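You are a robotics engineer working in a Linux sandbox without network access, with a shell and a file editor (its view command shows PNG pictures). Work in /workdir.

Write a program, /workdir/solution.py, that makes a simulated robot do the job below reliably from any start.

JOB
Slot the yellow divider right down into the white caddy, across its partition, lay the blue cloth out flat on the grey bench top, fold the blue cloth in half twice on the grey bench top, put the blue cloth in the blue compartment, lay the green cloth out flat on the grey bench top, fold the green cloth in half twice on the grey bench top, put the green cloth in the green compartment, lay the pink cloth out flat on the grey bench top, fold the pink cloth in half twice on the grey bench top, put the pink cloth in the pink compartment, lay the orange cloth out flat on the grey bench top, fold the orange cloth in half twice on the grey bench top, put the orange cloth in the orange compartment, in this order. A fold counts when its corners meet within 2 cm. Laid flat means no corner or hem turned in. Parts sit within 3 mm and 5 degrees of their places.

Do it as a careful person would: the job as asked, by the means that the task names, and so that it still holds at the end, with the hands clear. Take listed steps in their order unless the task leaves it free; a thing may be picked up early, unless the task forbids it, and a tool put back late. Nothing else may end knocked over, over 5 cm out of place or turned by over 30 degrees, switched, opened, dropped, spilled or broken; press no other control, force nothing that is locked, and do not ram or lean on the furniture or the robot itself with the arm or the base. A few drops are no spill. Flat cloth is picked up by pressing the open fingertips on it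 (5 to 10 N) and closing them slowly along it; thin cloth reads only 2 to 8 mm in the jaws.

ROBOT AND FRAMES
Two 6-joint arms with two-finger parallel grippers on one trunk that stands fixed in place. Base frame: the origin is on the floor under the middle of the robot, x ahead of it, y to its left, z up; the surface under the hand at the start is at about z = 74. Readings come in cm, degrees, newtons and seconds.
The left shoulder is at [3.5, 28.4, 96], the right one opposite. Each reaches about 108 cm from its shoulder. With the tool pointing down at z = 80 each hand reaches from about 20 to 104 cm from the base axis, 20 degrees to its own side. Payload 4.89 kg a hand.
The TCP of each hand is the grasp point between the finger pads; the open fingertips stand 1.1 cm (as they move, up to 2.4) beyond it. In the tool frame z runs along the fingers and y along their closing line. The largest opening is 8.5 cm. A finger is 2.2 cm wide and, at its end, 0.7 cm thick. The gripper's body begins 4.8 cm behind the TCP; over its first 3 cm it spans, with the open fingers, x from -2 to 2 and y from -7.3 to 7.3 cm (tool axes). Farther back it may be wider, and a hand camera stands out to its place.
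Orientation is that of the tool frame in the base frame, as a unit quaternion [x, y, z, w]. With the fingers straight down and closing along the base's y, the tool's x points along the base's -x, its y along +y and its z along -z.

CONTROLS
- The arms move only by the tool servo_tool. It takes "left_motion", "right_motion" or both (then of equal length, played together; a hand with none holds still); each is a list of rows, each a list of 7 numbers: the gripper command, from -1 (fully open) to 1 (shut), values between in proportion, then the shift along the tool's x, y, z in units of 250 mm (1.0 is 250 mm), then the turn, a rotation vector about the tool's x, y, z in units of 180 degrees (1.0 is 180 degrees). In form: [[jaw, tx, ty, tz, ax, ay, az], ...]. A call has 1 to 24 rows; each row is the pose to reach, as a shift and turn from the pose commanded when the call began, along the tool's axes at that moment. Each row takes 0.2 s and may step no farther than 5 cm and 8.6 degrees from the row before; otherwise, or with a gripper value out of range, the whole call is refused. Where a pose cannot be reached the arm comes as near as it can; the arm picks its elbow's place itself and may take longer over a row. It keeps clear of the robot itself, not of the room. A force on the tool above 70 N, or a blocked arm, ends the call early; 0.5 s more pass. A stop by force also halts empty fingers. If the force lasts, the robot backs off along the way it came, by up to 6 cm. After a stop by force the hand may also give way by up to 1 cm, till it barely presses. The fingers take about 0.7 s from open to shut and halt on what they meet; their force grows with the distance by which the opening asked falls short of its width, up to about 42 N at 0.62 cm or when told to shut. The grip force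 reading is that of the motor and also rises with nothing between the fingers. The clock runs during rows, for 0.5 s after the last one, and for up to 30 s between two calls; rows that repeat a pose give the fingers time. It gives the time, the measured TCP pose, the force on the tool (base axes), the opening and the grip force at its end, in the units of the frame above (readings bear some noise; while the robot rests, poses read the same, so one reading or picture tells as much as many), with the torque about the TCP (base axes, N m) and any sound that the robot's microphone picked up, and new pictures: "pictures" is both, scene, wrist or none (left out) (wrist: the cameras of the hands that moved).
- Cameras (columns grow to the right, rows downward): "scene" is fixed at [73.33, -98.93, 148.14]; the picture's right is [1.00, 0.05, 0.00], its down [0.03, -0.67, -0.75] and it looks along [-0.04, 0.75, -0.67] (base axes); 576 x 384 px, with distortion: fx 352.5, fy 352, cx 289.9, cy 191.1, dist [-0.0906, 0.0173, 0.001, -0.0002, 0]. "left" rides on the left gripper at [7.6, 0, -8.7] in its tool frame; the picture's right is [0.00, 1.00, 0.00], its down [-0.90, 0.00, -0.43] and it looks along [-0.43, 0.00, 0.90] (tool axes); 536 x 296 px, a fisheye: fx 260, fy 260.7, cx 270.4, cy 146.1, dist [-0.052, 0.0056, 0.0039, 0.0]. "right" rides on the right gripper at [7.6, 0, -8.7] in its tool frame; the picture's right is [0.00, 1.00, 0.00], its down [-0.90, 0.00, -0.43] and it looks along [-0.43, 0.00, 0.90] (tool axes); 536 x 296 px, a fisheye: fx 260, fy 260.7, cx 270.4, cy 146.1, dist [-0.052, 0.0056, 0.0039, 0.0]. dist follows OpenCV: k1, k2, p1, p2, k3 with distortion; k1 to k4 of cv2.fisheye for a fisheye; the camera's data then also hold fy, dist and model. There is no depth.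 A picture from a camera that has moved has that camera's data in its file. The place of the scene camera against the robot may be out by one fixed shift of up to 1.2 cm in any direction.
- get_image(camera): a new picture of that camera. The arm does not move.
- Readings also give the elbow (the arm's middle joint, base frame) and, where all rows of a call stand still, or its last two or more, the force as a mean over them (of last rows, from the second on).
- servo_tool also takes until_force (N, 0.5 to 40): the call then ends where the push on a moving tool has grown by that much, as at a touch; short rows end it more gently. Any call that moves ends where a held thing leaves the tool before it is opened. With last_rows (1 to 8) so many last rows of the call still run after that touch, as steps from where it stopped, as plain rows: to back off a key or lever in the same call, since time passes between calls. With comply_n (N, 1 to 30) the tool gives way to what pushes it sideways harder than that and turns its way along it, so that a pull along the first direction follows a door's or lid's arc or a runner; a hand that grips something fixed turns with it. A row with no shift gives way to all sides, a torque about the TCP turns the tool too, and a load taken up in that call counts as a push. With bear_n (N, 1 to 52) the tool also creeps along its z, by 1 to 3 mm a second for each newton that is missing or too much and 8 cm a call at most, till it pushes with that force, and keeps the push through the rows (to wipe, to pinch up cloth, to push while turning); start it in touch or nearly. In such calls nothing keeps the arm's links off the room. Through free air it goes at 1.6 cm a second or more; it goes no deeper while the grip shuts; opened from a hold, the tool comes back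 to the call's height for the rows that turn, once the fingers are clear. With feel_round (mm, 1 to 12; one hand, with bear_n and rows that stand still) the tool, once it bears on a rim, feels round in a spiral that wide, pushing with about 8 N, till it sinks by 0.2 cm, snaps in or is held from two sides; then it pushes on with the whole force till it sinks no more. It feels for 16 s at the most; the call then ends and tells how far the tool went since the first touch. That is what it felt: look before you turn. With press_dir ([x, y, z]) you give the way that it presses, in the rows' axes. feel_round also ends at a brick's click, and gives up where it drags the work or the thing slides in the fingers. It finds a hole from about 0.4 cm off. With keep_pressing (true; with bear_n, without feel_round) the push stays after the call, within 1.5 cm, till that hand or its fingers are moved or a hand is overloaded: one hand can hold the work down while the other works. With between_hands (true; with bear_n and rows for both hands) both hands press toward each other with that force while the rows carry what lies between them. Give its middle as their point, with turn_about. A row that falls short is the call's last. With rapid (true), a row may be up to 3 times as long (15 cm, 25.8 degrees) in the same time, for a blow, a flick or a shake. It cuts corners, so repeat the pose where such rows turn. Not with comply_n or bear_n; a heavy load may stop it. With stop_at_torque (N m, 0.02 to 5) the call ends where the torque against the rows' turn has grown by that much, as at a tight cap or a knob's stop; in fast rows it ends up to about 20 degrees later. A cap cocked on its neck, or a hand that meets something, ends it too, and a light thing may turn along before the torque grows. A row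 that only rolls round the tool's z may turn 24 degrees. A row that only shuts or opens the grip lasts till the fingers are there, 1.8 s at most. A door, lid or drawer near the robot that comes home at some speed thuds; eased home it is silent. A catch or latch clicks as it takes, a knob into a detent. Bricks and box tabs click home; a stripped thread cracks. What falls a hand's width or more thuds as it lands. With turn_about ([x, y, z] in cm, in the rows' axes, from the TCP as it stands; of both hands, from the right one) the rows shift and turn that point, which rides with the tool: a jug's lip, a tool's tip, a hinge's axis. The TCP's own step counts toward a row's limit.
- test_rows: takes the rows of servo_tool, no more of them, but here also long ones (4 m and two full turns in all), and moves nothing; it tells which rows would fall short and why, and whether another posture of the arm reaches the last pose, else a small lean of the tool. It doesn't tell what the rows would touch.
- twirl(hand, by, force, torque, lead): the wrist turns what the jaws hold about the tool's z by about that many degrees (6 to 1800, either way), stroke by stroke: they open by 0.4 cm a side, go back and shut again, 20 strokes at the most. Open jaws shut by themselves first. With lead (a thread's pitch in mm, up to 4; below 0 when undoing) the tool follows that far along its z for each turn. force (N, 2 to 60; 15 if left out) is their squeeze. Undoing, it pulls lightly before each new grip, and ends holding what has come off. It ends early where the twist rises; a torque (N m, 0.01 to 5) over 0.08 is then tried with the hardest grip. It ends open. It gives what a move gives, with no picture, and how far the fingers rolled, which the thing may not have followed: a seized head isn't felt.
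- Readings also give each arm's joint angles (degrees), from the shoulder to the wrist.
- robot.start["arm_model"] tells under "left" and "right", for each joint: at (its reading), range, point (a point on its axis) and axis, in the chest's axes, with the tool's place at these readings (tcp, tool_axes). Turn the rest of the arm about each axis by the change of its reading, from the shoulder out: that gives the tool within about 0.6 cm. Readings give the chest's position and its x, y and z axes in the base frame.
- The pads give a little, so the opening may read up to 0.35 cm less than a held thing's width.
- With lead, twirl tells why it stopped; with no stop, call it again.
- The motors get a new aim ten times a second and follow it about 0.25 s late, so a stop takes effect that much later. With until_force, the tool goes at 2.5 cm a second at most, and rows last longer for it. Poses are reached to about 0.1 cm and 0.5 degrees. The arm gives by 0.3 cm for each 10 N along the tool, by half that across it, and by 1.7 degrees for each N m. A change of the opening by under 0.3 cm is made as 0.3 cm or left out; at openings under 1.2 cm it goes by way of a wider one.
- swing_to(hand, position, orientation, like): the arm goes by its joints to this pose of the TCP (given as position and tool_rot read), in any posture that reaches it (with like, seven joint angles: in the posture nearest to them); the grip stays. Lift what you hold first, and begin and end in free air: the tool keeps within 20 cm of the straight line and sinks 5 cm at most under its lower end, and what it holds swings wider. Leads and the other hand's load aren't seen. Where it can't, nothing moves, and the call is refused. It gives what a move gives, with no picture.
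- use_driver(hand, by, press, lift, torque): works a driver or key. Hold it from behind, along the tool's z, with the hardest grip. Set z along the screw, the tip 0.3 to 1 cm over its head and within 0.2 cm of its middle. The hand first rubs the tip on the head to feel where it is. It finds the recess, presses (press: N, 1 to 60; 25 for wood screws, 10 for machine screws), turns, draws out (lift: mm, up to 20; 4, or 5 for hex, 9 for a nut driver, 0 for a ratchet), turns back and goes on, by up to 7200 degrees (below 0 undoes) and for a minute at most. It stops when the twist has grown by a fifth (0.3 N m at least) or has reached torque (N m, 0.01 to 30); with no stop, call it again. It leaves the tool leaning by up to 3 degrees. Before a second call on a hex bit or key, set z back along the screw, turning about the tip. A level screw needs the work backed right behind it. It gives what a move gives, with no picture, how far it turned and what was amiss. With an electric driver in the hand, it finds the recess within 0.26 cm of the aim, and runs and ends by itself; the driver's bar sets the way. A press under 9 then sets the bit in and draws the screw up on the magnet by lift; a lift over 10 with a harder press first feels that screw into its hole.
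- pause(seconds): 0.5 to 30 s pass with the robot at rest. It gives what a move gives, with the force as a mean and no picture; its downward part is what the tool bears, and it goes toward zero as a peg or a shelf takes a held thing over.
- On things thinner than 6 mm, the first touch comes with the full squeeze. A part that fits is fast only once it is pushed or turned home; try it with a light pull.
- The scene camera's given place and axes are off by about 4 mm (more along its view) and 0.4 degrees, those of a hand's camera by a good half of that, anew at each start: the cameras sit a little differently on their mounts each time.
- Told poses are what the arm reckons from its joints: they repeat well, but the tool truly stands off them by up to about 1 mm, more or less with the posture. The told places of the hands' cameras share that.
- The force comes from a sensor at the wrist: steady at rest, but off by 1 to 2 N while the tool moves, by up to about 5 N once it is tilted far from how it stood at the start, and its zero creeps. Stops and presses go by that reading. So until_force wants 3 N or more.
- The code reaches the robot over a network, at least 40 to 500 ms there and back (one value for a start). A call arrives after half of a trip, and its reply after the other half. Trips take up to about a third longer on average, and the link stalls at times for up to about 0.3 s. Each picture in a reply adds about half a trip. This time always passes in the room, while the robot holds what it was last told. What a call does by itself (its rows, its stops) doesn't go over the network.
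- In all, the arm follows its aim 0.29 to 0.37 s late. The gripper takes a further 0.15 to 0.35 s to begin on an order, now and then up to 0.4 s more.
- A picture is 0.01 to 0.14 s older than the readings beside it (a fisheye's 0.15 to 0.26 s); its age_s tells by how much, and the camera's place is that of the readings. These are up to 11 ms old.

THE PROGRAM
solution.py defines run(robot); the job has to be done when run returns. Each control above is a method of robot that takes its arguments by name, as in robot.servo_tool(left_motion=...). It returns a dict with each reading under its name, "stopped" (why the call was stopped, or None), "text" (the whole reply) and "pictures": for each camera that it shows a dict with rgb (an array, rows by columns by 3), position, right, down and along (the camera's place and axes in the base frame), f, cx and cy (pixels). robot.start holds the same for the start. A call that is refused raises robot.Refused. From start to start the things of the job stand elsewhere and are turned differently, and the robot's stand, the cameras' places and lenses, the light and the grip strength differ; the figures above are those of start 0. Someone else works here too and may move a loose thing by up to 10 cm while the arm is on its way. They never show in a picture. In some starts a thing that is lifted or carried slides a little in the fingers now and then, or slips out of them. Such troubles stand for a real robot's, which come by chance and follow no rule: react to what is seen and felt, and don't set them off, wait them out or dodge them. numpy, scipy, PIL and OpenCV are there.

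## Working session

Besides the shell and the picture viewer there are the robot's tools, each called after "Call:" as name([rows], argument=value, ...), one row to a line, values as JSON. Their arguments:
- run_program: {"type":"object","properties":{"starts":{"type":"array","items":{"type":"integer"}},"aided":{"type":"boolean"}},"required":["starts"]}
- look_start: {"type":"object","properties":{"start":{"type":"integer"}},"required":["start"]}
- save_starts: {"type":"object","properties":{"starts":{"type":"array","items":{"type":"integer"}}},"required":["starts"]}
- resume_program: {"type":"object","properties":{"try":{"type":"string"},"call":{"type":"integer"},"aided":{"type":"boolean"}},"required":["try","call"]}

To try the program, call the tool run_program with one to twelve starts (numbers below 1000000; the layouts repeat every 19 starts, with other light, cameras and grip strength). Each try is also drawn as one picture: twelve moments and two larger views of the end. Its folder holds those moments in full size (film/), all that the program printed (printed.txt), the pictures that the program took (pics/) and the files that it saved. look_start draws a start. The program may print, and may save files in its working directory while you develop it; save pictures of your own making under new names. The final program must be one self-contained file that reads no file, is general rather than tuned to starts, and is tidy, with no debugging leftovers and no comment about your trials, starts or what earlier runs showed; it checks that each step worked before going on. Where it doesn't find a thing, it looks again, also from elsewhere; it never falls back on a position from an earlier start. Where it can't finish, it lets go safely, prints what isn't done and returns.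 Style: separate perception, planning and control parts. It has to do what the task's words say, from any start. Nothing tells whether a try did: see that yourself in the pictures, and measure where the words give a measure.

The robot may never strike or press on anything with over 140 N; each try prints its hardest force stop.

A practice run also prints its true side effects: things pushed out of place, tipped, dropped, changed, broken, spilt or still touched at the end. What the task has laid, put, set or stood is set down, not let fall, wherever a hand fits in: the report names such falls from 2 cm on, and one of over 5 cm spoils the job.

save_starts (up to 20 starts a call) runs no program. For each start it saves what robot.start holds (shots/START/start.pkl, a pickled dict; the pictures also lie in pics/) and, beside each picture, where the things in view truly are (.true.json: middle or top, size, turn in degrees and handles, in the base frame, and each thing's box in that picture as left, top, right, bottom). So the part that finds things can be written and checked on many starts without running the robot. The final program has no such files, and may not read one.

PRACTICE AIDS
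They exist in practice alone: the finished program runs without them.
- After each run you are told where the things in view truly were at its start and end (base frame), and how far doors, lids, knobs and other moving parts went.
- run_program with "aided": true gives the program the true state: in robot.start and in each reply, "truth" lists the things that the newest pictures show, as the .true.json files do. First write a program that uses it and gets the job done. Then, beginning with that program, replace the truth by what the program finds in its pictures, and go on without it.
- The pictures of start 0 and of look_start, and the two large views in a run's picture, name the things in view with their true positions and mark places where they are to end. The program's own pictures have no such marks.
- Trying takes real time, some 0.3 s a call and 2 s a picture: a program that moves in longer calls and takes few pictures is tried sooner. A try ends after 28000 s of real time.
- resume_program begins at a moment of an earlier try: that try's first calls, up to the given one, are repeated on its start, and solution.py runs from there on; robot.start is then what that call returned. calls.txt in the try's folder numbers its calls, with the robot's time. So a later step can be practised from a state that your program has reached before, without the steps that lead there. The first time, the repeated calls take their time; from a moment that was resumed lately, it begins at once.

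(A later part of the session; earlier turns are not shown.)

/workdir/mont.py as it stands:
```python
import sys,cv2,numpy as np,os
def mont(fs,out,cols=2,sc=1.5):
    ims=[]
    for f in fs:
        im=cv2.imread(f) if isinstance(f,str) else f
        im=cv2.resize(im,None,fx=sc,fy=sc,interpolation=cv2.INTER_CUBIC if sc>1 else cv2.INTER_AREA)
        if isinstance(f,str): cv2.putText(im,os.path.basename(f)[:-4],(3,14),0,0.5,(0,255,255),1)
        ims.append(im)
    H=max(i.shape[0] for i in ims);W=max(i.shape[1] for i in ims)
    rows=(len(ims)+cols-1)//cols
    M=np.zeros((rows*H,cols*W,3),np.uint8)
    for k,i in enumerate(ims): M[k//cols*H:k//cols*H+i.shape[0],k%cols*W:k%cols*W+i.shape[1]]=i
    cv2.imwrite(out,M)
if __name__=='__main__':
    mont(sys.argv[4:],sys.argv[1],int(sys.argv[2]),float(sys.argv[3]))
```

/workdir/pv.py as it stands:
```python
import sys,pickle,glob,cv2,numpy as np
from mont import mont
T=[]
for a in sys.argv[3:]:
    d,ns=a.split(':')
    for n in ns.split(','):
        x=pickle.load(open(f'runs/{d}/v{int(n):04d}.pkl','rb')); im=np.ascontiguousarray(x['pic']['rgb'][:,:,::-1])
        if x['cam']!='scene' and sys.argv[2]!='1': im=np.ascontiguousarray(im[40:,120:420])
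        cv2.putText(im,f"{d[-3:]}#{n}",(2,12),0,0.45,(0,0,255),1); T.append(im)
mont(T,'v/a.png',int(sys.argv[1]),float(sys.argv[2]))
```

```bash
cd /workdir; python3 pv.py 4 1.5 029_start210:47,50 029_start215:52,55 029_start209:46 029_start211:51 029_start212:46 029_start213:48,50,52,54,56
```

```text
(no output)
```

View /workdir/v/a.png

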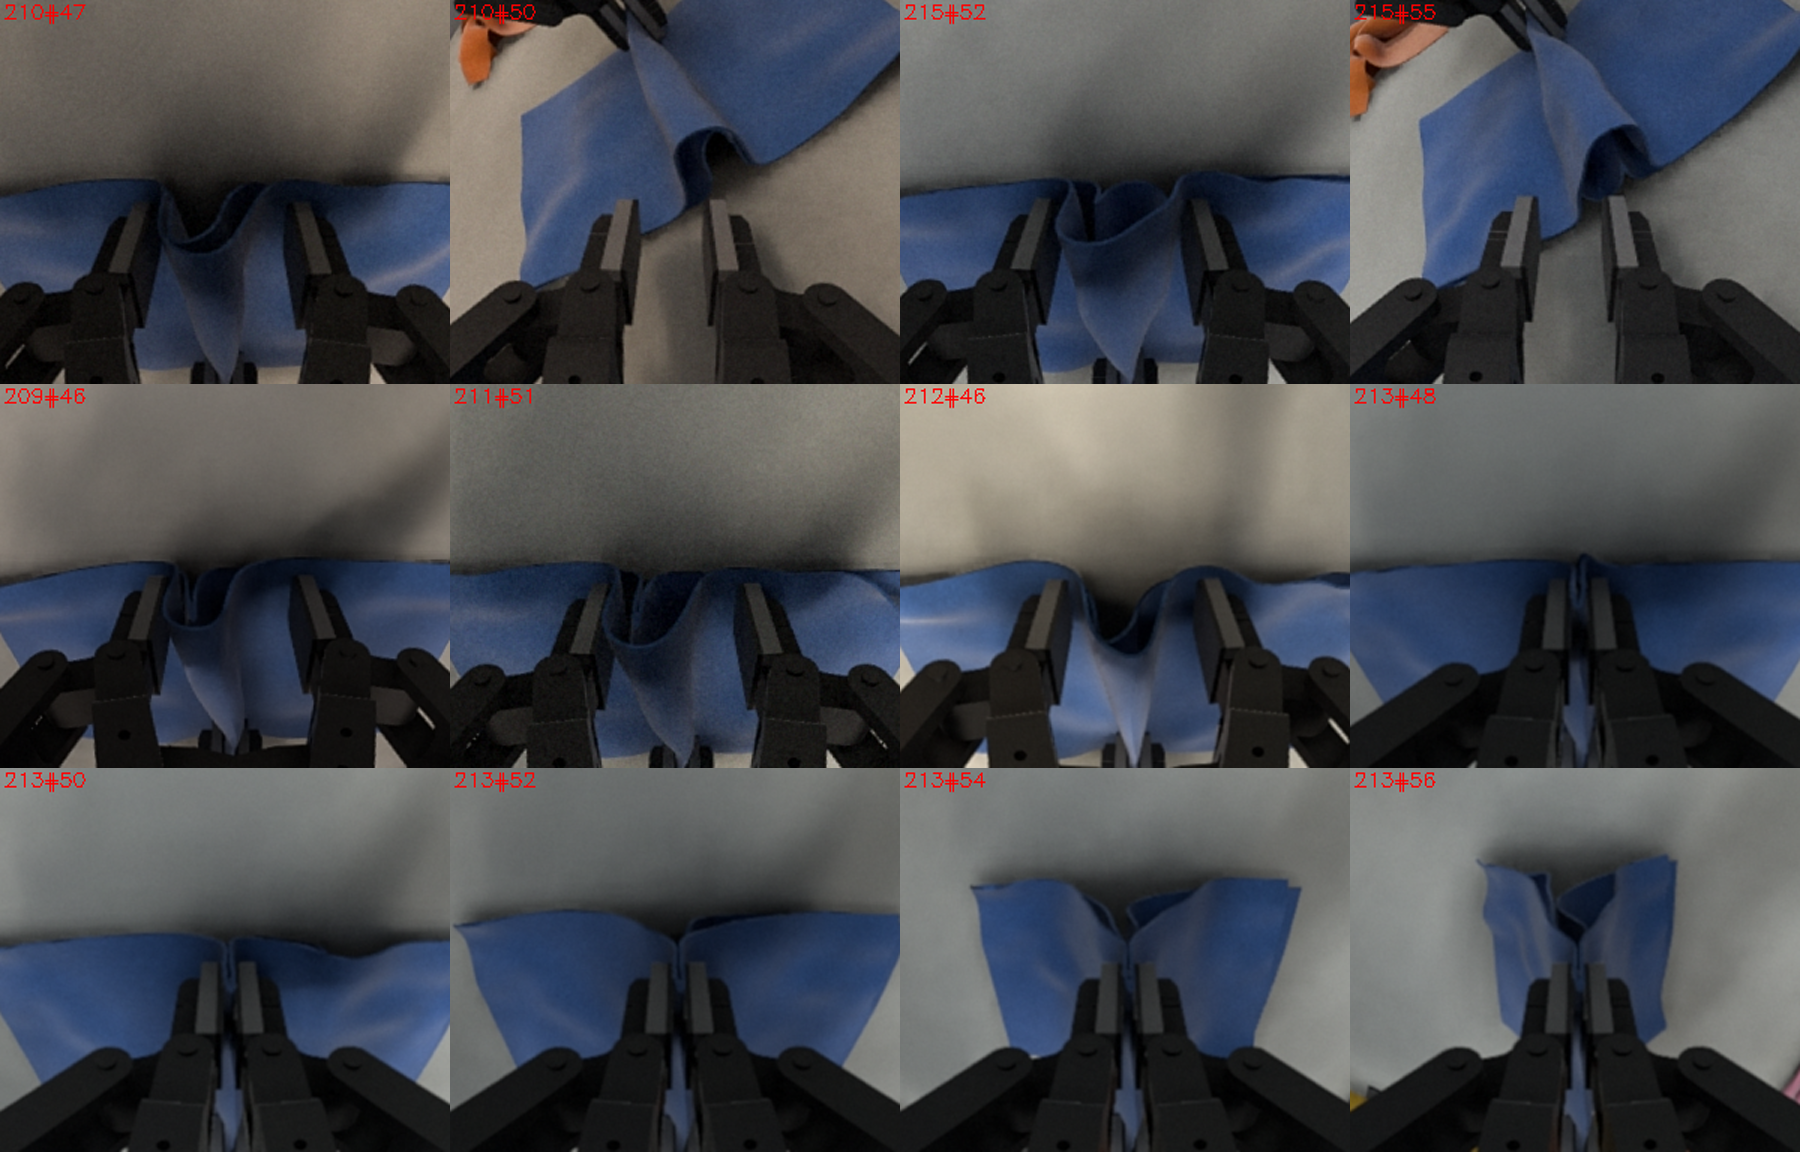

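```bash
cd /workdir; for r in 024 025 026 027 028; do grep -h "^RES {" runs/${r}_*/log.txt | sed -E "s/len \[[^]]*\]//; s/along.*MAX/MAX/" | cut -c1-170; done | awk '{print}' | head -70; cat src/dev2.py; cat build.sh
```

```text
RES {'w': 6.1, 'seq': 1} 51 W [0.45, 0.35]  curl [0.4 0.1 0.9 1.5] hang [9.8 11.7 9.1 8.7] MAX 4.5 long[1.5 -1.7 -2.3] lat[-0.7 0.9 1.7] z[0.2 0.2 0.1 0.1] E3.1
RES {'w': 7.4} 48 W [0.51, 0.36]  curl [0.7 0.1 1.0 1.2] hang [8.9 10.3 9.9 9.6] MAX 1.6 long[0.8 -0.1 -0.6] lat[0.4 0.8 1.2] z[1.4 1.0 0.2 0.4] E0.3
RES {'w': 5.3, 'inset': 1.2} 54 W [0.47, 0.43]  curl [0.3 0.1 1.0 1.3] hang [9.8 10.5 10.2 9.9] MAX 1.5 long[0.2 -0.6 -1.3] lat[0.3 -0.3 0.1] z[0.6 0.2 0.1 0.1] E-0.4
RES {'w': 6.1, 'seq': 1} 50 W [0.4, 0.48]  curl [0.4 0.1 1.0 1.8] hang [9.6 11.7 9.8 9.2] MAX 3.4 long[1.2 -1.0 -1.9] lat[-0.3 0.0 1.2] z[0.9 0.1 0.1 0.3] E2.0
RES {'w': 7.4} 48 W [0.44, 0.36]  curl [0.5 0.1 1.0 1.2] hang [10.1 11.6 9.1 8.8] MAX 4.5 long[1.0 -2.5 -2.9] lat[-0.6 0.1 1.6] z[1.2 1.0 0.1 0.5] E3.2
RES {'w': 5.3, 'inset': 1.2} 47 W [0.48, 0.36]  curl [0.4 0.1 0.9 1.6] hang [9.6 10.6 10.3 9.9] MAX 1.5 long[0.4 -0.5 -1.1] lat[0.6 0.2 0.6] z[0.9 0.1 0.2 0.2] E-0.4
RES {'w': 5.3, 'n': 14} 47 W [0.52, 0.44]  curl [1.4 0.1 0.6 0.8] hang [9.6 10.3 10.4 10.3] MAX 1.0 long[0.5 0.1 -0.2] lat[0.3 -0.6 -0.1] z[1.3 0.3 0.1 0.1] E-0.2
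RES {'w': 6.1, 'seq': 1} 53 W [0.48, 0.44]  curl [0.5 0.1 1.0 1.6] hang [9.4 11.4 10.1 9.8] MAX 2.5 long[1.5 -0.2 -0.7] lat[-0.5 -0.2 0.6] z[0.8 0.3 0.1 0.1] E1.3
RES {'w': 7.4} 48 W [0.49, 0.35]  curl [0.5 0.1 0.8 0.9] hang [9.7 11.6 9.7 9.0] MAX 5.0 long[1.8 -1.1 -2.5] lat[-0.8 0.8 1.8] z[0.8 0.1 0.1 0.5] E3.6
RES {'w': 5.3, 'n': 14} 50 W [0.47, 0.33]  curl [0.9 0.8 0.1 0.4] hang [10.2 10.5 11.6 10.2] MAX 2.5 long[-0.2 -0.6 -2.5] lat[-0.1 -0.5 0.4] z[1.0 0.9 0.1 0.5] E-0.4
RES {'w': 5.3, 'inset': 1.2, 'n': 12, 'tilt': 25} 48 W [0.35, 0.35]  curl [0.4 0.1 0.8 1.0] hang [10.1 12.7 10.3 10.1] MAX 4.3 long[2.2 -0.5 -1.0] lat[-2.0 0.0 0.8] z[0.4
RES {'w': 4.6, 'inset': 1.2, 'tilt': 25} 49 W [0.41, 0.41]  curl [0.6 0.1 0.9 1.1] hang [10.6 11.7 11.3 11.0] MAX 0.8 long[0.7 0.5 0.0] lat[0.1 -0.1 0.4] z[1.0 0.6 0.1 0.
RES {'w': 4.4, 'inset': 1.2, 'n': 12} 47 W [0.8, 0.56]  curl [0.9 0.1 1.0 1.6] hang [10.1 11.9 11.6 11.1] MAX 1.3 long[1.3 0.9 0.1] lat[0.3 -0.3 0.1] z[1.4 0.8 0.1 0.4] E
RES {'w': 5.3, 'inset': 1.2, 'n': 12} 47 W [0.92, 0.53]  curl [0.4 0.2 1.0 1.2] hang [9.8 11.8 11.5 10.9] MAX 2.9 long[1.1 -0.3 -0.7] lat[-1.0 -2.9 -1.0] z[1.0 1.1 0.1 0.
RES {'w': 5.3, 'inset': 1.2, 'n': 12, 'tilt': 25} 47 W [0.32, 0.41]  curl [0.5 0.1 0.9 1.1] hang [9.9 11.3 10.4 9.7] MAX 2.3 long[1.2 -0.1 -1.0] lat[-0.9 -1.0 -0.2] z[1.0
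RES {'w': 4.6, 'inset': 1.2, 'tilt': 25} 48 W [0.24, 0.2]  curl [0.3 0.1 0.9 1.1] hang [10.2 13.1 12.9 10.3] MAX 12.3 long[5.9 4.2 -0.4] lat[-10.8 -8.3 -1.0] z[0.4 0.5 0.
RES {'w': 4.4, 'inset': 1.2, 'n': 12} 47 W [0.49, 0.32]  curl [0.3 0.1 0.9 1.5] hang [11.3 11.9 11.5 10.9] MAX 1.5 long[-0.0 -0.7 -1.4] lat[0.6 -0.2 0.1] z[1.0 0.2 0.1 0.
RES {'w': 5.3, 'inset': 1.2, 'n': 12} 47 W [0.56, 0.56]  curl [0.9 0.1 0.9 1.3] hang [10.1 10.5 10.4 10.0] MAX 1.4 long[-0.1 -0.8 -1.4] lat[0.3 -0.4 0.3] z[1.0 0.2 0.1 0.
RES {'w': 5.3, 'inset': 1.2, 'n': 12, 'tilt': 25} 48 W [0.37, 0.32]  curl [0.5 0.1 0.9 1.6] hang [10.0 12.6 10.3 10.2] MAX 4.3 long[2.4 -0.4 -0.9] lat[-2.2 -0.3 0.5] z[0.
RES {'w': 4.6, 'inset': 1.2, 'tilt': 25} 48 W [0.49, 0.2]  curl [0.4 0.1 0.9 1.7] hang [9.9 11.5 11.2 10.6] MAX 1.5 long[1.2 0.8 -0.3] lat[0.1 -1.1 -0.1] z[0.8 0.3 0.1 0.
RES {'w': 4.4, 'inset': 1.2, 'n': 12} 52 W [0.41, 0.3]  curl [0.7 0.6 0.6 1.7] hang [10.7 11.6 11.7 10.9] MAX 2.7 long[0.5 -0.0 -2.1] lat[-0.6 -0.1 -1.2] z[1.0 1.0 0.1 0.
RES {'w': 5.3, 'inset': 1.2, 'n': 12} 50 W [0.36, 0.84]  curl [1.1 1.0 0.1 0.3] hang [9.9 10.2 12.7 9.9] MAX 4.5 long[0.1 2.0 -1.6] lat[-0.3 -1.4 1.3] z[1.4 1.3 0.1 0.3] 
RES {'w': 5.3, 'gap': 0.5} 48 W [0.44, 0.48]  curl [0.8 0.1 0.7 0.9] hang [9.8 12.7 10.4 10.4] MAX 3.9 long[2.4 -0.3 -0.8] lat[-1.8 0.1 0.5] z[1.3 0.1 0.4 0.3] E1.9
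RES {'w': 5.3, 'gap': 0.3} 48 W [0.57, 0.57]  curl [0.4 0.1 0.9 1.2] hang [10.2 10.5 10.3 10.0] MAX 1.5 long[-0.1 -0.7 -1.4] lat[0.6 -0.0 0.5] z[0.9 0.4 0.3 0.3] E-0.4
RES {'w': 5.3, 'gap': 0.5} 52 W [0.43, 0.49]  curl [1.9 0.1 0.8 1.0] hang [9.8 12.6 10.3 10.0] MAX 3.1 long[1.6 -0.1 -0.6] lat[-1.2 0.8 1.0] z[2.8 0.8 0.3 0.4] E1.4
RES {'w': 5.3, 'gap': 0.3} 51 W [0.32, 0.92]  curl [1.5 0.1 1.0 1.1] hang [9.6 12.7 10.1 9.8] MAX 4.2 long[3.0 -0.2 -1.1] lat[-1.2 -1.3 -0.5] z[1.8 0.1 0.1 0.1] E1.9
RES {'w': 5.3, 'gap': 0.5} 47 W [0.44, 0.52]  curl [1.1 0.1 0.7 0.9] hang [9.9 12.8 10.4 10.3] MAX 4.0 long[2.3 -0.4 -0.8] lat[-1.9 0.0 0.6] z[1.4 0.7 0.1 0.1] E1.7
RES {'w': 5.3, 'gap': 0.3} 48 W [0.47, 0.43]  curl [0.2 0.1 0.8 0.7] hang [10.3 10.6 11.0 9.9] MAX 2.6 long[-0.0 -1.0 -1.9] lat[0.6 -1.8 0.4] z[0.6 0.2 0.1 0.2] E-0.3
RES {'tilt': 15, 'full': 0} 47 W [0.35, 0.35]  curl [1.0 0.8 0.1 1.3] hang [10.0 10.2 12.2 9.7] MAX 3.2 long[0.2 1.5 -1.0] lat[-0.2 -1.9 0.1] z[1.2 1.1 0.1 0.6] E1.1
RES {'deep': 1, 'tilt': 0} 52 W [0.64, 0.35]  curl [0.9 0.7 0.1 0.4] hang [8.0 7.9 10.4 9.0] MAX 3.0 long[-0.1 2.0 0.6] lat[-0.3 -2.2 -1.0] z[1.1 1.0 0.3 0.2] E1.6
RES {'tilt': 15, 'full': 1} 47 W [0.44, 0.48]  curl [1.0 0.9 0.1 0.3] hang [9.6 11.2 10.5 10.0] MAX 4.1 long[1.5 -0.6 -1.1] lat[-1.9 1.4 1.3] z[0.8 0.8 0.3 0.1] E2.4
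RES {'tilt': 15, 'full': 0} 49 W [0.59, 0.84]  curl [0.2 0.1 0.8 1.0] hang [9.9 11.7 9.3 8.9] MAX 3.4 long[1.5 -1.5 -1.8] lat[-0.8 -0.3 0.0] z[0.5 0.3 0.2 0.1] E1.0
RES {'deep': 1, 'tilt': 25} 51 W [0.52, 0.43]  curl [1.2 1.0 0.1 0.3] hang [7.7 8.0 9.4 7.4] MAX 2.4 long[0.1 1.5 -0.7] lat[-0.1 -0.8 0.1] z[1.3 1.2 0.3 0.1] E0.4
RES {'tilt': 15, 'full': 1} 48 W [0.36, 0.48]  curl [0.8 0.7 0.1 0.1] hang [9.9 10.1 11.4 10.2] MAX 1.9 long[0.2 0.9 -0.6] lat[0.2 -0.3 0.8] z[1.1 1.0 0.2 0.3] E0.0
RES {'tilt': 15, 'full': 0} 52 W [0.4, 0.36]  curl [1.3 1.2 0.1 0.2] hang [8.9 9.0 11.1 9.4] MAX 2.2 long[0.0 1.6 -0.2] lat[0.2 -1.3 -0.1] z[1.3 1.2 0.2 0.4] E1.1
RES {'tilt': 15, 'full': 1} 50 W [0.81, 0.53]  curl [1.0 0.9 0.1 1.2] hang [9.0 9.3 11.3 10.0] MAX 2.8 long[0.2 2.0 0.8] lat[-0.4 -1.9 -1.0] z[1.3 1.2 0.3 0.1] E1.4
RES {'tilt': 15, 'full': 0} 48 W [0.4, 0.4]  curl [1.3 0.9 0.1 0.8] hang [8.9 9.1 11.3 9.0] MAX 2.3 long[0.0 1.6 -0.3] lat[-0.3 -1.7 -0.7] z[1.4 1.1 0.2 0.2] E0.9
RES {'deep': 1, 'tilt': 25} 56 W [0.41, 0.67]  curl [0.9 0.7 0.1 1.7] hang [7.3 7.7 9.1 7.1] MAX 2.1 long[0.2 1.4 -0.6] lat[-0.3 0.2 0.9] z[1.3 1.1 0.2 0.1] E0.8
RES {'tilt': 15, 'full': 1} 52 W [0.4, 0.48]  curl [1.5 0.2 0.8 1.0] hang [8.7 10.4 9.0 8.8] MAX 2.0 long[1.3 -0.5 -0.7] lat[-0.3 -0.5 -0.0] z[1.7 0.5 0.2 0.1] E0.7
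RES {'w': 5.3, 'gap': 0} 48 p.52/.75 l.35/.67 h.35/.32 g 20.7  drawn [10.5 10.3 10.2 9.6] hang [10.2 10.5 12.9 10.0] MAX 3.7 long[-0.1 1.6 -0.9] lat[-0.4 -3.3 -0.6] z[1.5
RES {'w': 4.6, 'gap': 0.7} 46 p1.04/.71 l1.04/.65 h1.04/.65 g 15.6  drawn [11.1 10.9 11.3 10.5] hang [11.6 14.5 15.4 10.2] MAX 8.2 long[2.9 3.3 -1.7] lat[-5.5 -5.0 1.3] z
RES {'w': 5.3, 'gap': 0.7} 46 p.55/.59 l.48/.55 h.48/.55 g 1.8  drawn [10.1 10.7 10.4 10.3] hang [10.2 12.9 10.4 10.0] MAX 4.0 long[2.2 -0.7 -0.9] lat[-1.9 0.1 0.6] z[0.5
RES {'w': 5.3, 'gap': 0} 46 p.36/.36 l.36/.36 h.36/.36 g 27.0  drawn [9.7 10.4 10.4 9.7] hang [9.4 11.1 10.7 9.5] MAX 2.4 long[0.9 -0.4 -0.7] lat[-0.7 1.1 1.1] z[1.4 1.4 
RES {'w': 5.3, 'gap': 0} 51 p.72/.56 l.32/.52 h.28/.52 g 26.8  drawn [10.7 10.5 10.6 9.9] hang [10.4 10.8 11.5 9.7] MAX 2.8 long[0.1 -0.6 -2.1] lat[-0.3 0.9 1.4] z[1.1 1.
RES {'w': 4.6, 'gap': 0.7} 47 p.97/.92 l.60/.87 h.53/.71 g 3.9  drawn [11.2 11.0 11.2 10.2] hang [11.4 12.0 12.2 8.1] MAX 3.1 long[0.1 0.1 -2.8] lat[-0.4 -0.1 0.7] z[0.8 
RES {'w': 5.3, 'gap': 0.7} 48 p1.04/1.08 l1.04/1.04 h1.04/1.01 g 15.4  drawn [11.0 10.7 11.2 10.2] hang [11.3 15.0 15.5 10.1] MAX 10.0 long[3.8 3.9 -1.6] lat[-8.2 -8.6 -0
RES {'w': 5.3, 'gap': 0} 56 p.44/.41 l.44/.41 h.44/.41 g 39.5  drawn [10.0 10.1 10.1 10.0] hang [9.8 10.3 10.4 10.0] MAX 2.6 long[-0.4 -0.4 -0.9] lat[1.5 -1.1 -0.5] z[0.9
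RES {'w': 4.6, 'gap': 0.7} 49 p1.01/.63 l1.01/.61 h1.01/.61 g 18.2  drawn [10.4 11.2 11.1 11.4] hang [9.6 10.9 10.9 10.1] MAX 22.9 long[15.0 15.4 -5.0] lat[-2.6 -4.9 5.4]
def dist(name):
    t = TRUTH.get(name + " cloth")
    if not t or "own_corners" not in t: return "?"
    c = np.array(t["own_corners"]); return f"{[round(float(norm(c[i, :2] - c[j, :2])), 1) for i, j in ((0, 1), (1, 2), (2, 3), (3, 0), (0, 2), (1, 3))]} {(c[:, 2] - 74).round(1)} {t['lies_open']} top{round(t['top_z'] - 74, 1)}".replace(",", "")
def _after(cls, name, f):
    o = getattr(cls, name)
    def wrapped(self, *a, **k):
        r = None
        try: r = o(self, *a, **k); return r
        finally: f(self, r, *a)
    setattr(cls, name, wrapped)
def _seen(self, c, colour, height, thickness, *a):
    head = "SEE", _N[0], colour, thickness, "|", f"t{self.arms.reply['clock']:.0f}"
    if c is None: print("VAR NOCLOTH")
    elif thickness < 0.3 and c.opened < 0.78: print(*head, round(c.opened, 2))
    else: print(*head, f"u{c.unevenness():.2f}" if thickness < 0.3 else f"{c.sides.round(1)} d{c.dent():.1f}", "| T", dist(colour))
_after(Lookout, "see_cloth", _seen)
_LOOK = [0]
_after(Arms, "look", lambda *a: _LOOK.__setitem__(0, _N[0]))
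def _chosen(self, p, *a):
    if p is None: return
    f = lambda g: [(h[0], *[round(float(x), 1) for x in (*q.tips[:2], q.yaw, q.lean)]) for h, q in g.items()]
    if isinstance(p, Stroking): print("PLAN", _LOOK[0], repr(f(p.at(0, 0, 1.5))), "|", "st" + "/".join(f"{heading(t.way):.0f}" for t in p.tracks))
    else: print("PLAN", _LOOK[0], repr(f(p.grips)), "|", len(p.grips), f"way{heading(p.track.way):.0f} ", f"t{p.tilt}" * (p.tilt not in (0, 40)), f"d{p.drag}" * (p.drag == 4))
_after(Hands, "choose", _chosen)
_after(Hands, "pinch", lambda self, r, poses: print("W", [self.arms.width(h) for h in poses]))
_after(Hands, "clamp", lambda self, r, c: print("W", [self.arms.width(h) for h in c.yaws]))
_after(Hands, "stretch", lambda self, r, p: r and print("SPAN", round(r.track.span)))
_after(Hands, "slot", lambda self, r, *a: print("VAR SLOT", r and round(r, 2), self.arms.reply["clock"]))
_after(DividerStep, "feel_in_slot", lambda self, r: (print("FELT", r and (r.position, round(r.dip, 2))), show("yellow divider")))
_after(Cloth, "first_fold_error", lambda self, r, w: print(f"E{r:.2f}"))
_after(Cloth, "second_fold_error", lambda self, r, w: print(f"E{r:.2f} st{self.stagger(w):.1f}"))
_se = stowing_error
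def stowing_error(view, caddy, colour, w):
    r = _se(view, caddy, colour, w); print("SEE", _N[0], colour, 1.0, f"| E{r:.2f} | T", dist(colour)); return r
def label_in_place(view, caddy, colour):
    print(f"L{view.share_of(colour, caddy.to_base(along_sides(on_label(colour, LABEL_SIDE - 1.6), 10))):.2f}"); return True
_run = run
def run(robot):
    try: _run(Spy(robot))
    except Stop: print("VAR STOP")
    except Exception: print("VAR", _tb.format_exc()[-700:])
LAY = {}
def corners_of(colour): return np.array(TRUTH[colour + " cloth"]["own_corners"])
def note_sides(colour, plan, k):
    if colour + " cloth" not in TRUTH: return
    h, g = next(iter(plan.grips.items())); way = direction(heading(plan.track.way) - plan.track.yaws[h] + g.yaw)
    LAY[k] = (corners_of(colour)[:, :2] - np.mean([p.tips[:2] for p in plan.grips.values()], 0)) @ way
    LAY["z"] = corners_of(colour)[:, 2] - 74
def order(): return np.argsort([{(0, 0): 0, (1, 0): 1, (1, 1): 2, (0, 1): 3}[int(a > 0), int(b > 0)] for a, b in zip(LAY[1], LAY[2])])
def fmt(v): return "[" + " ".join(f"{x:.1f}" for x in v) + "]"
def layers(colour, way):
    c = corners_of(colour)[order()]; m = np.array(TRUTH[colour + " cloth"]["centre"]); q = c[:, :2] - c[0, :2]
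    lat = leftward(way) * np.sign((c[:, :2].mean(0) - m[:2]) @ leftward(way))
    return f"MAX {norm(c[:, None, :2] - c[:, :2]).max():.1f} long{fmt(-q[1:] @ way)} lat{fmt(q[1:] @ lat)} z{fmt(c[:, 2] - 74)}"
#!/bin/bash
cd /workdir
if [ -n "$1" ]; then cat src/p[0-9]*.py src/dev.py src/dev2.py src/dev3.py src/$1 > solution.py; else cat src/p[0-9]*.py > solution.py; fi
cat src/p[0-9]*.py > lib.py
python3 -m py_compile solution.py
```

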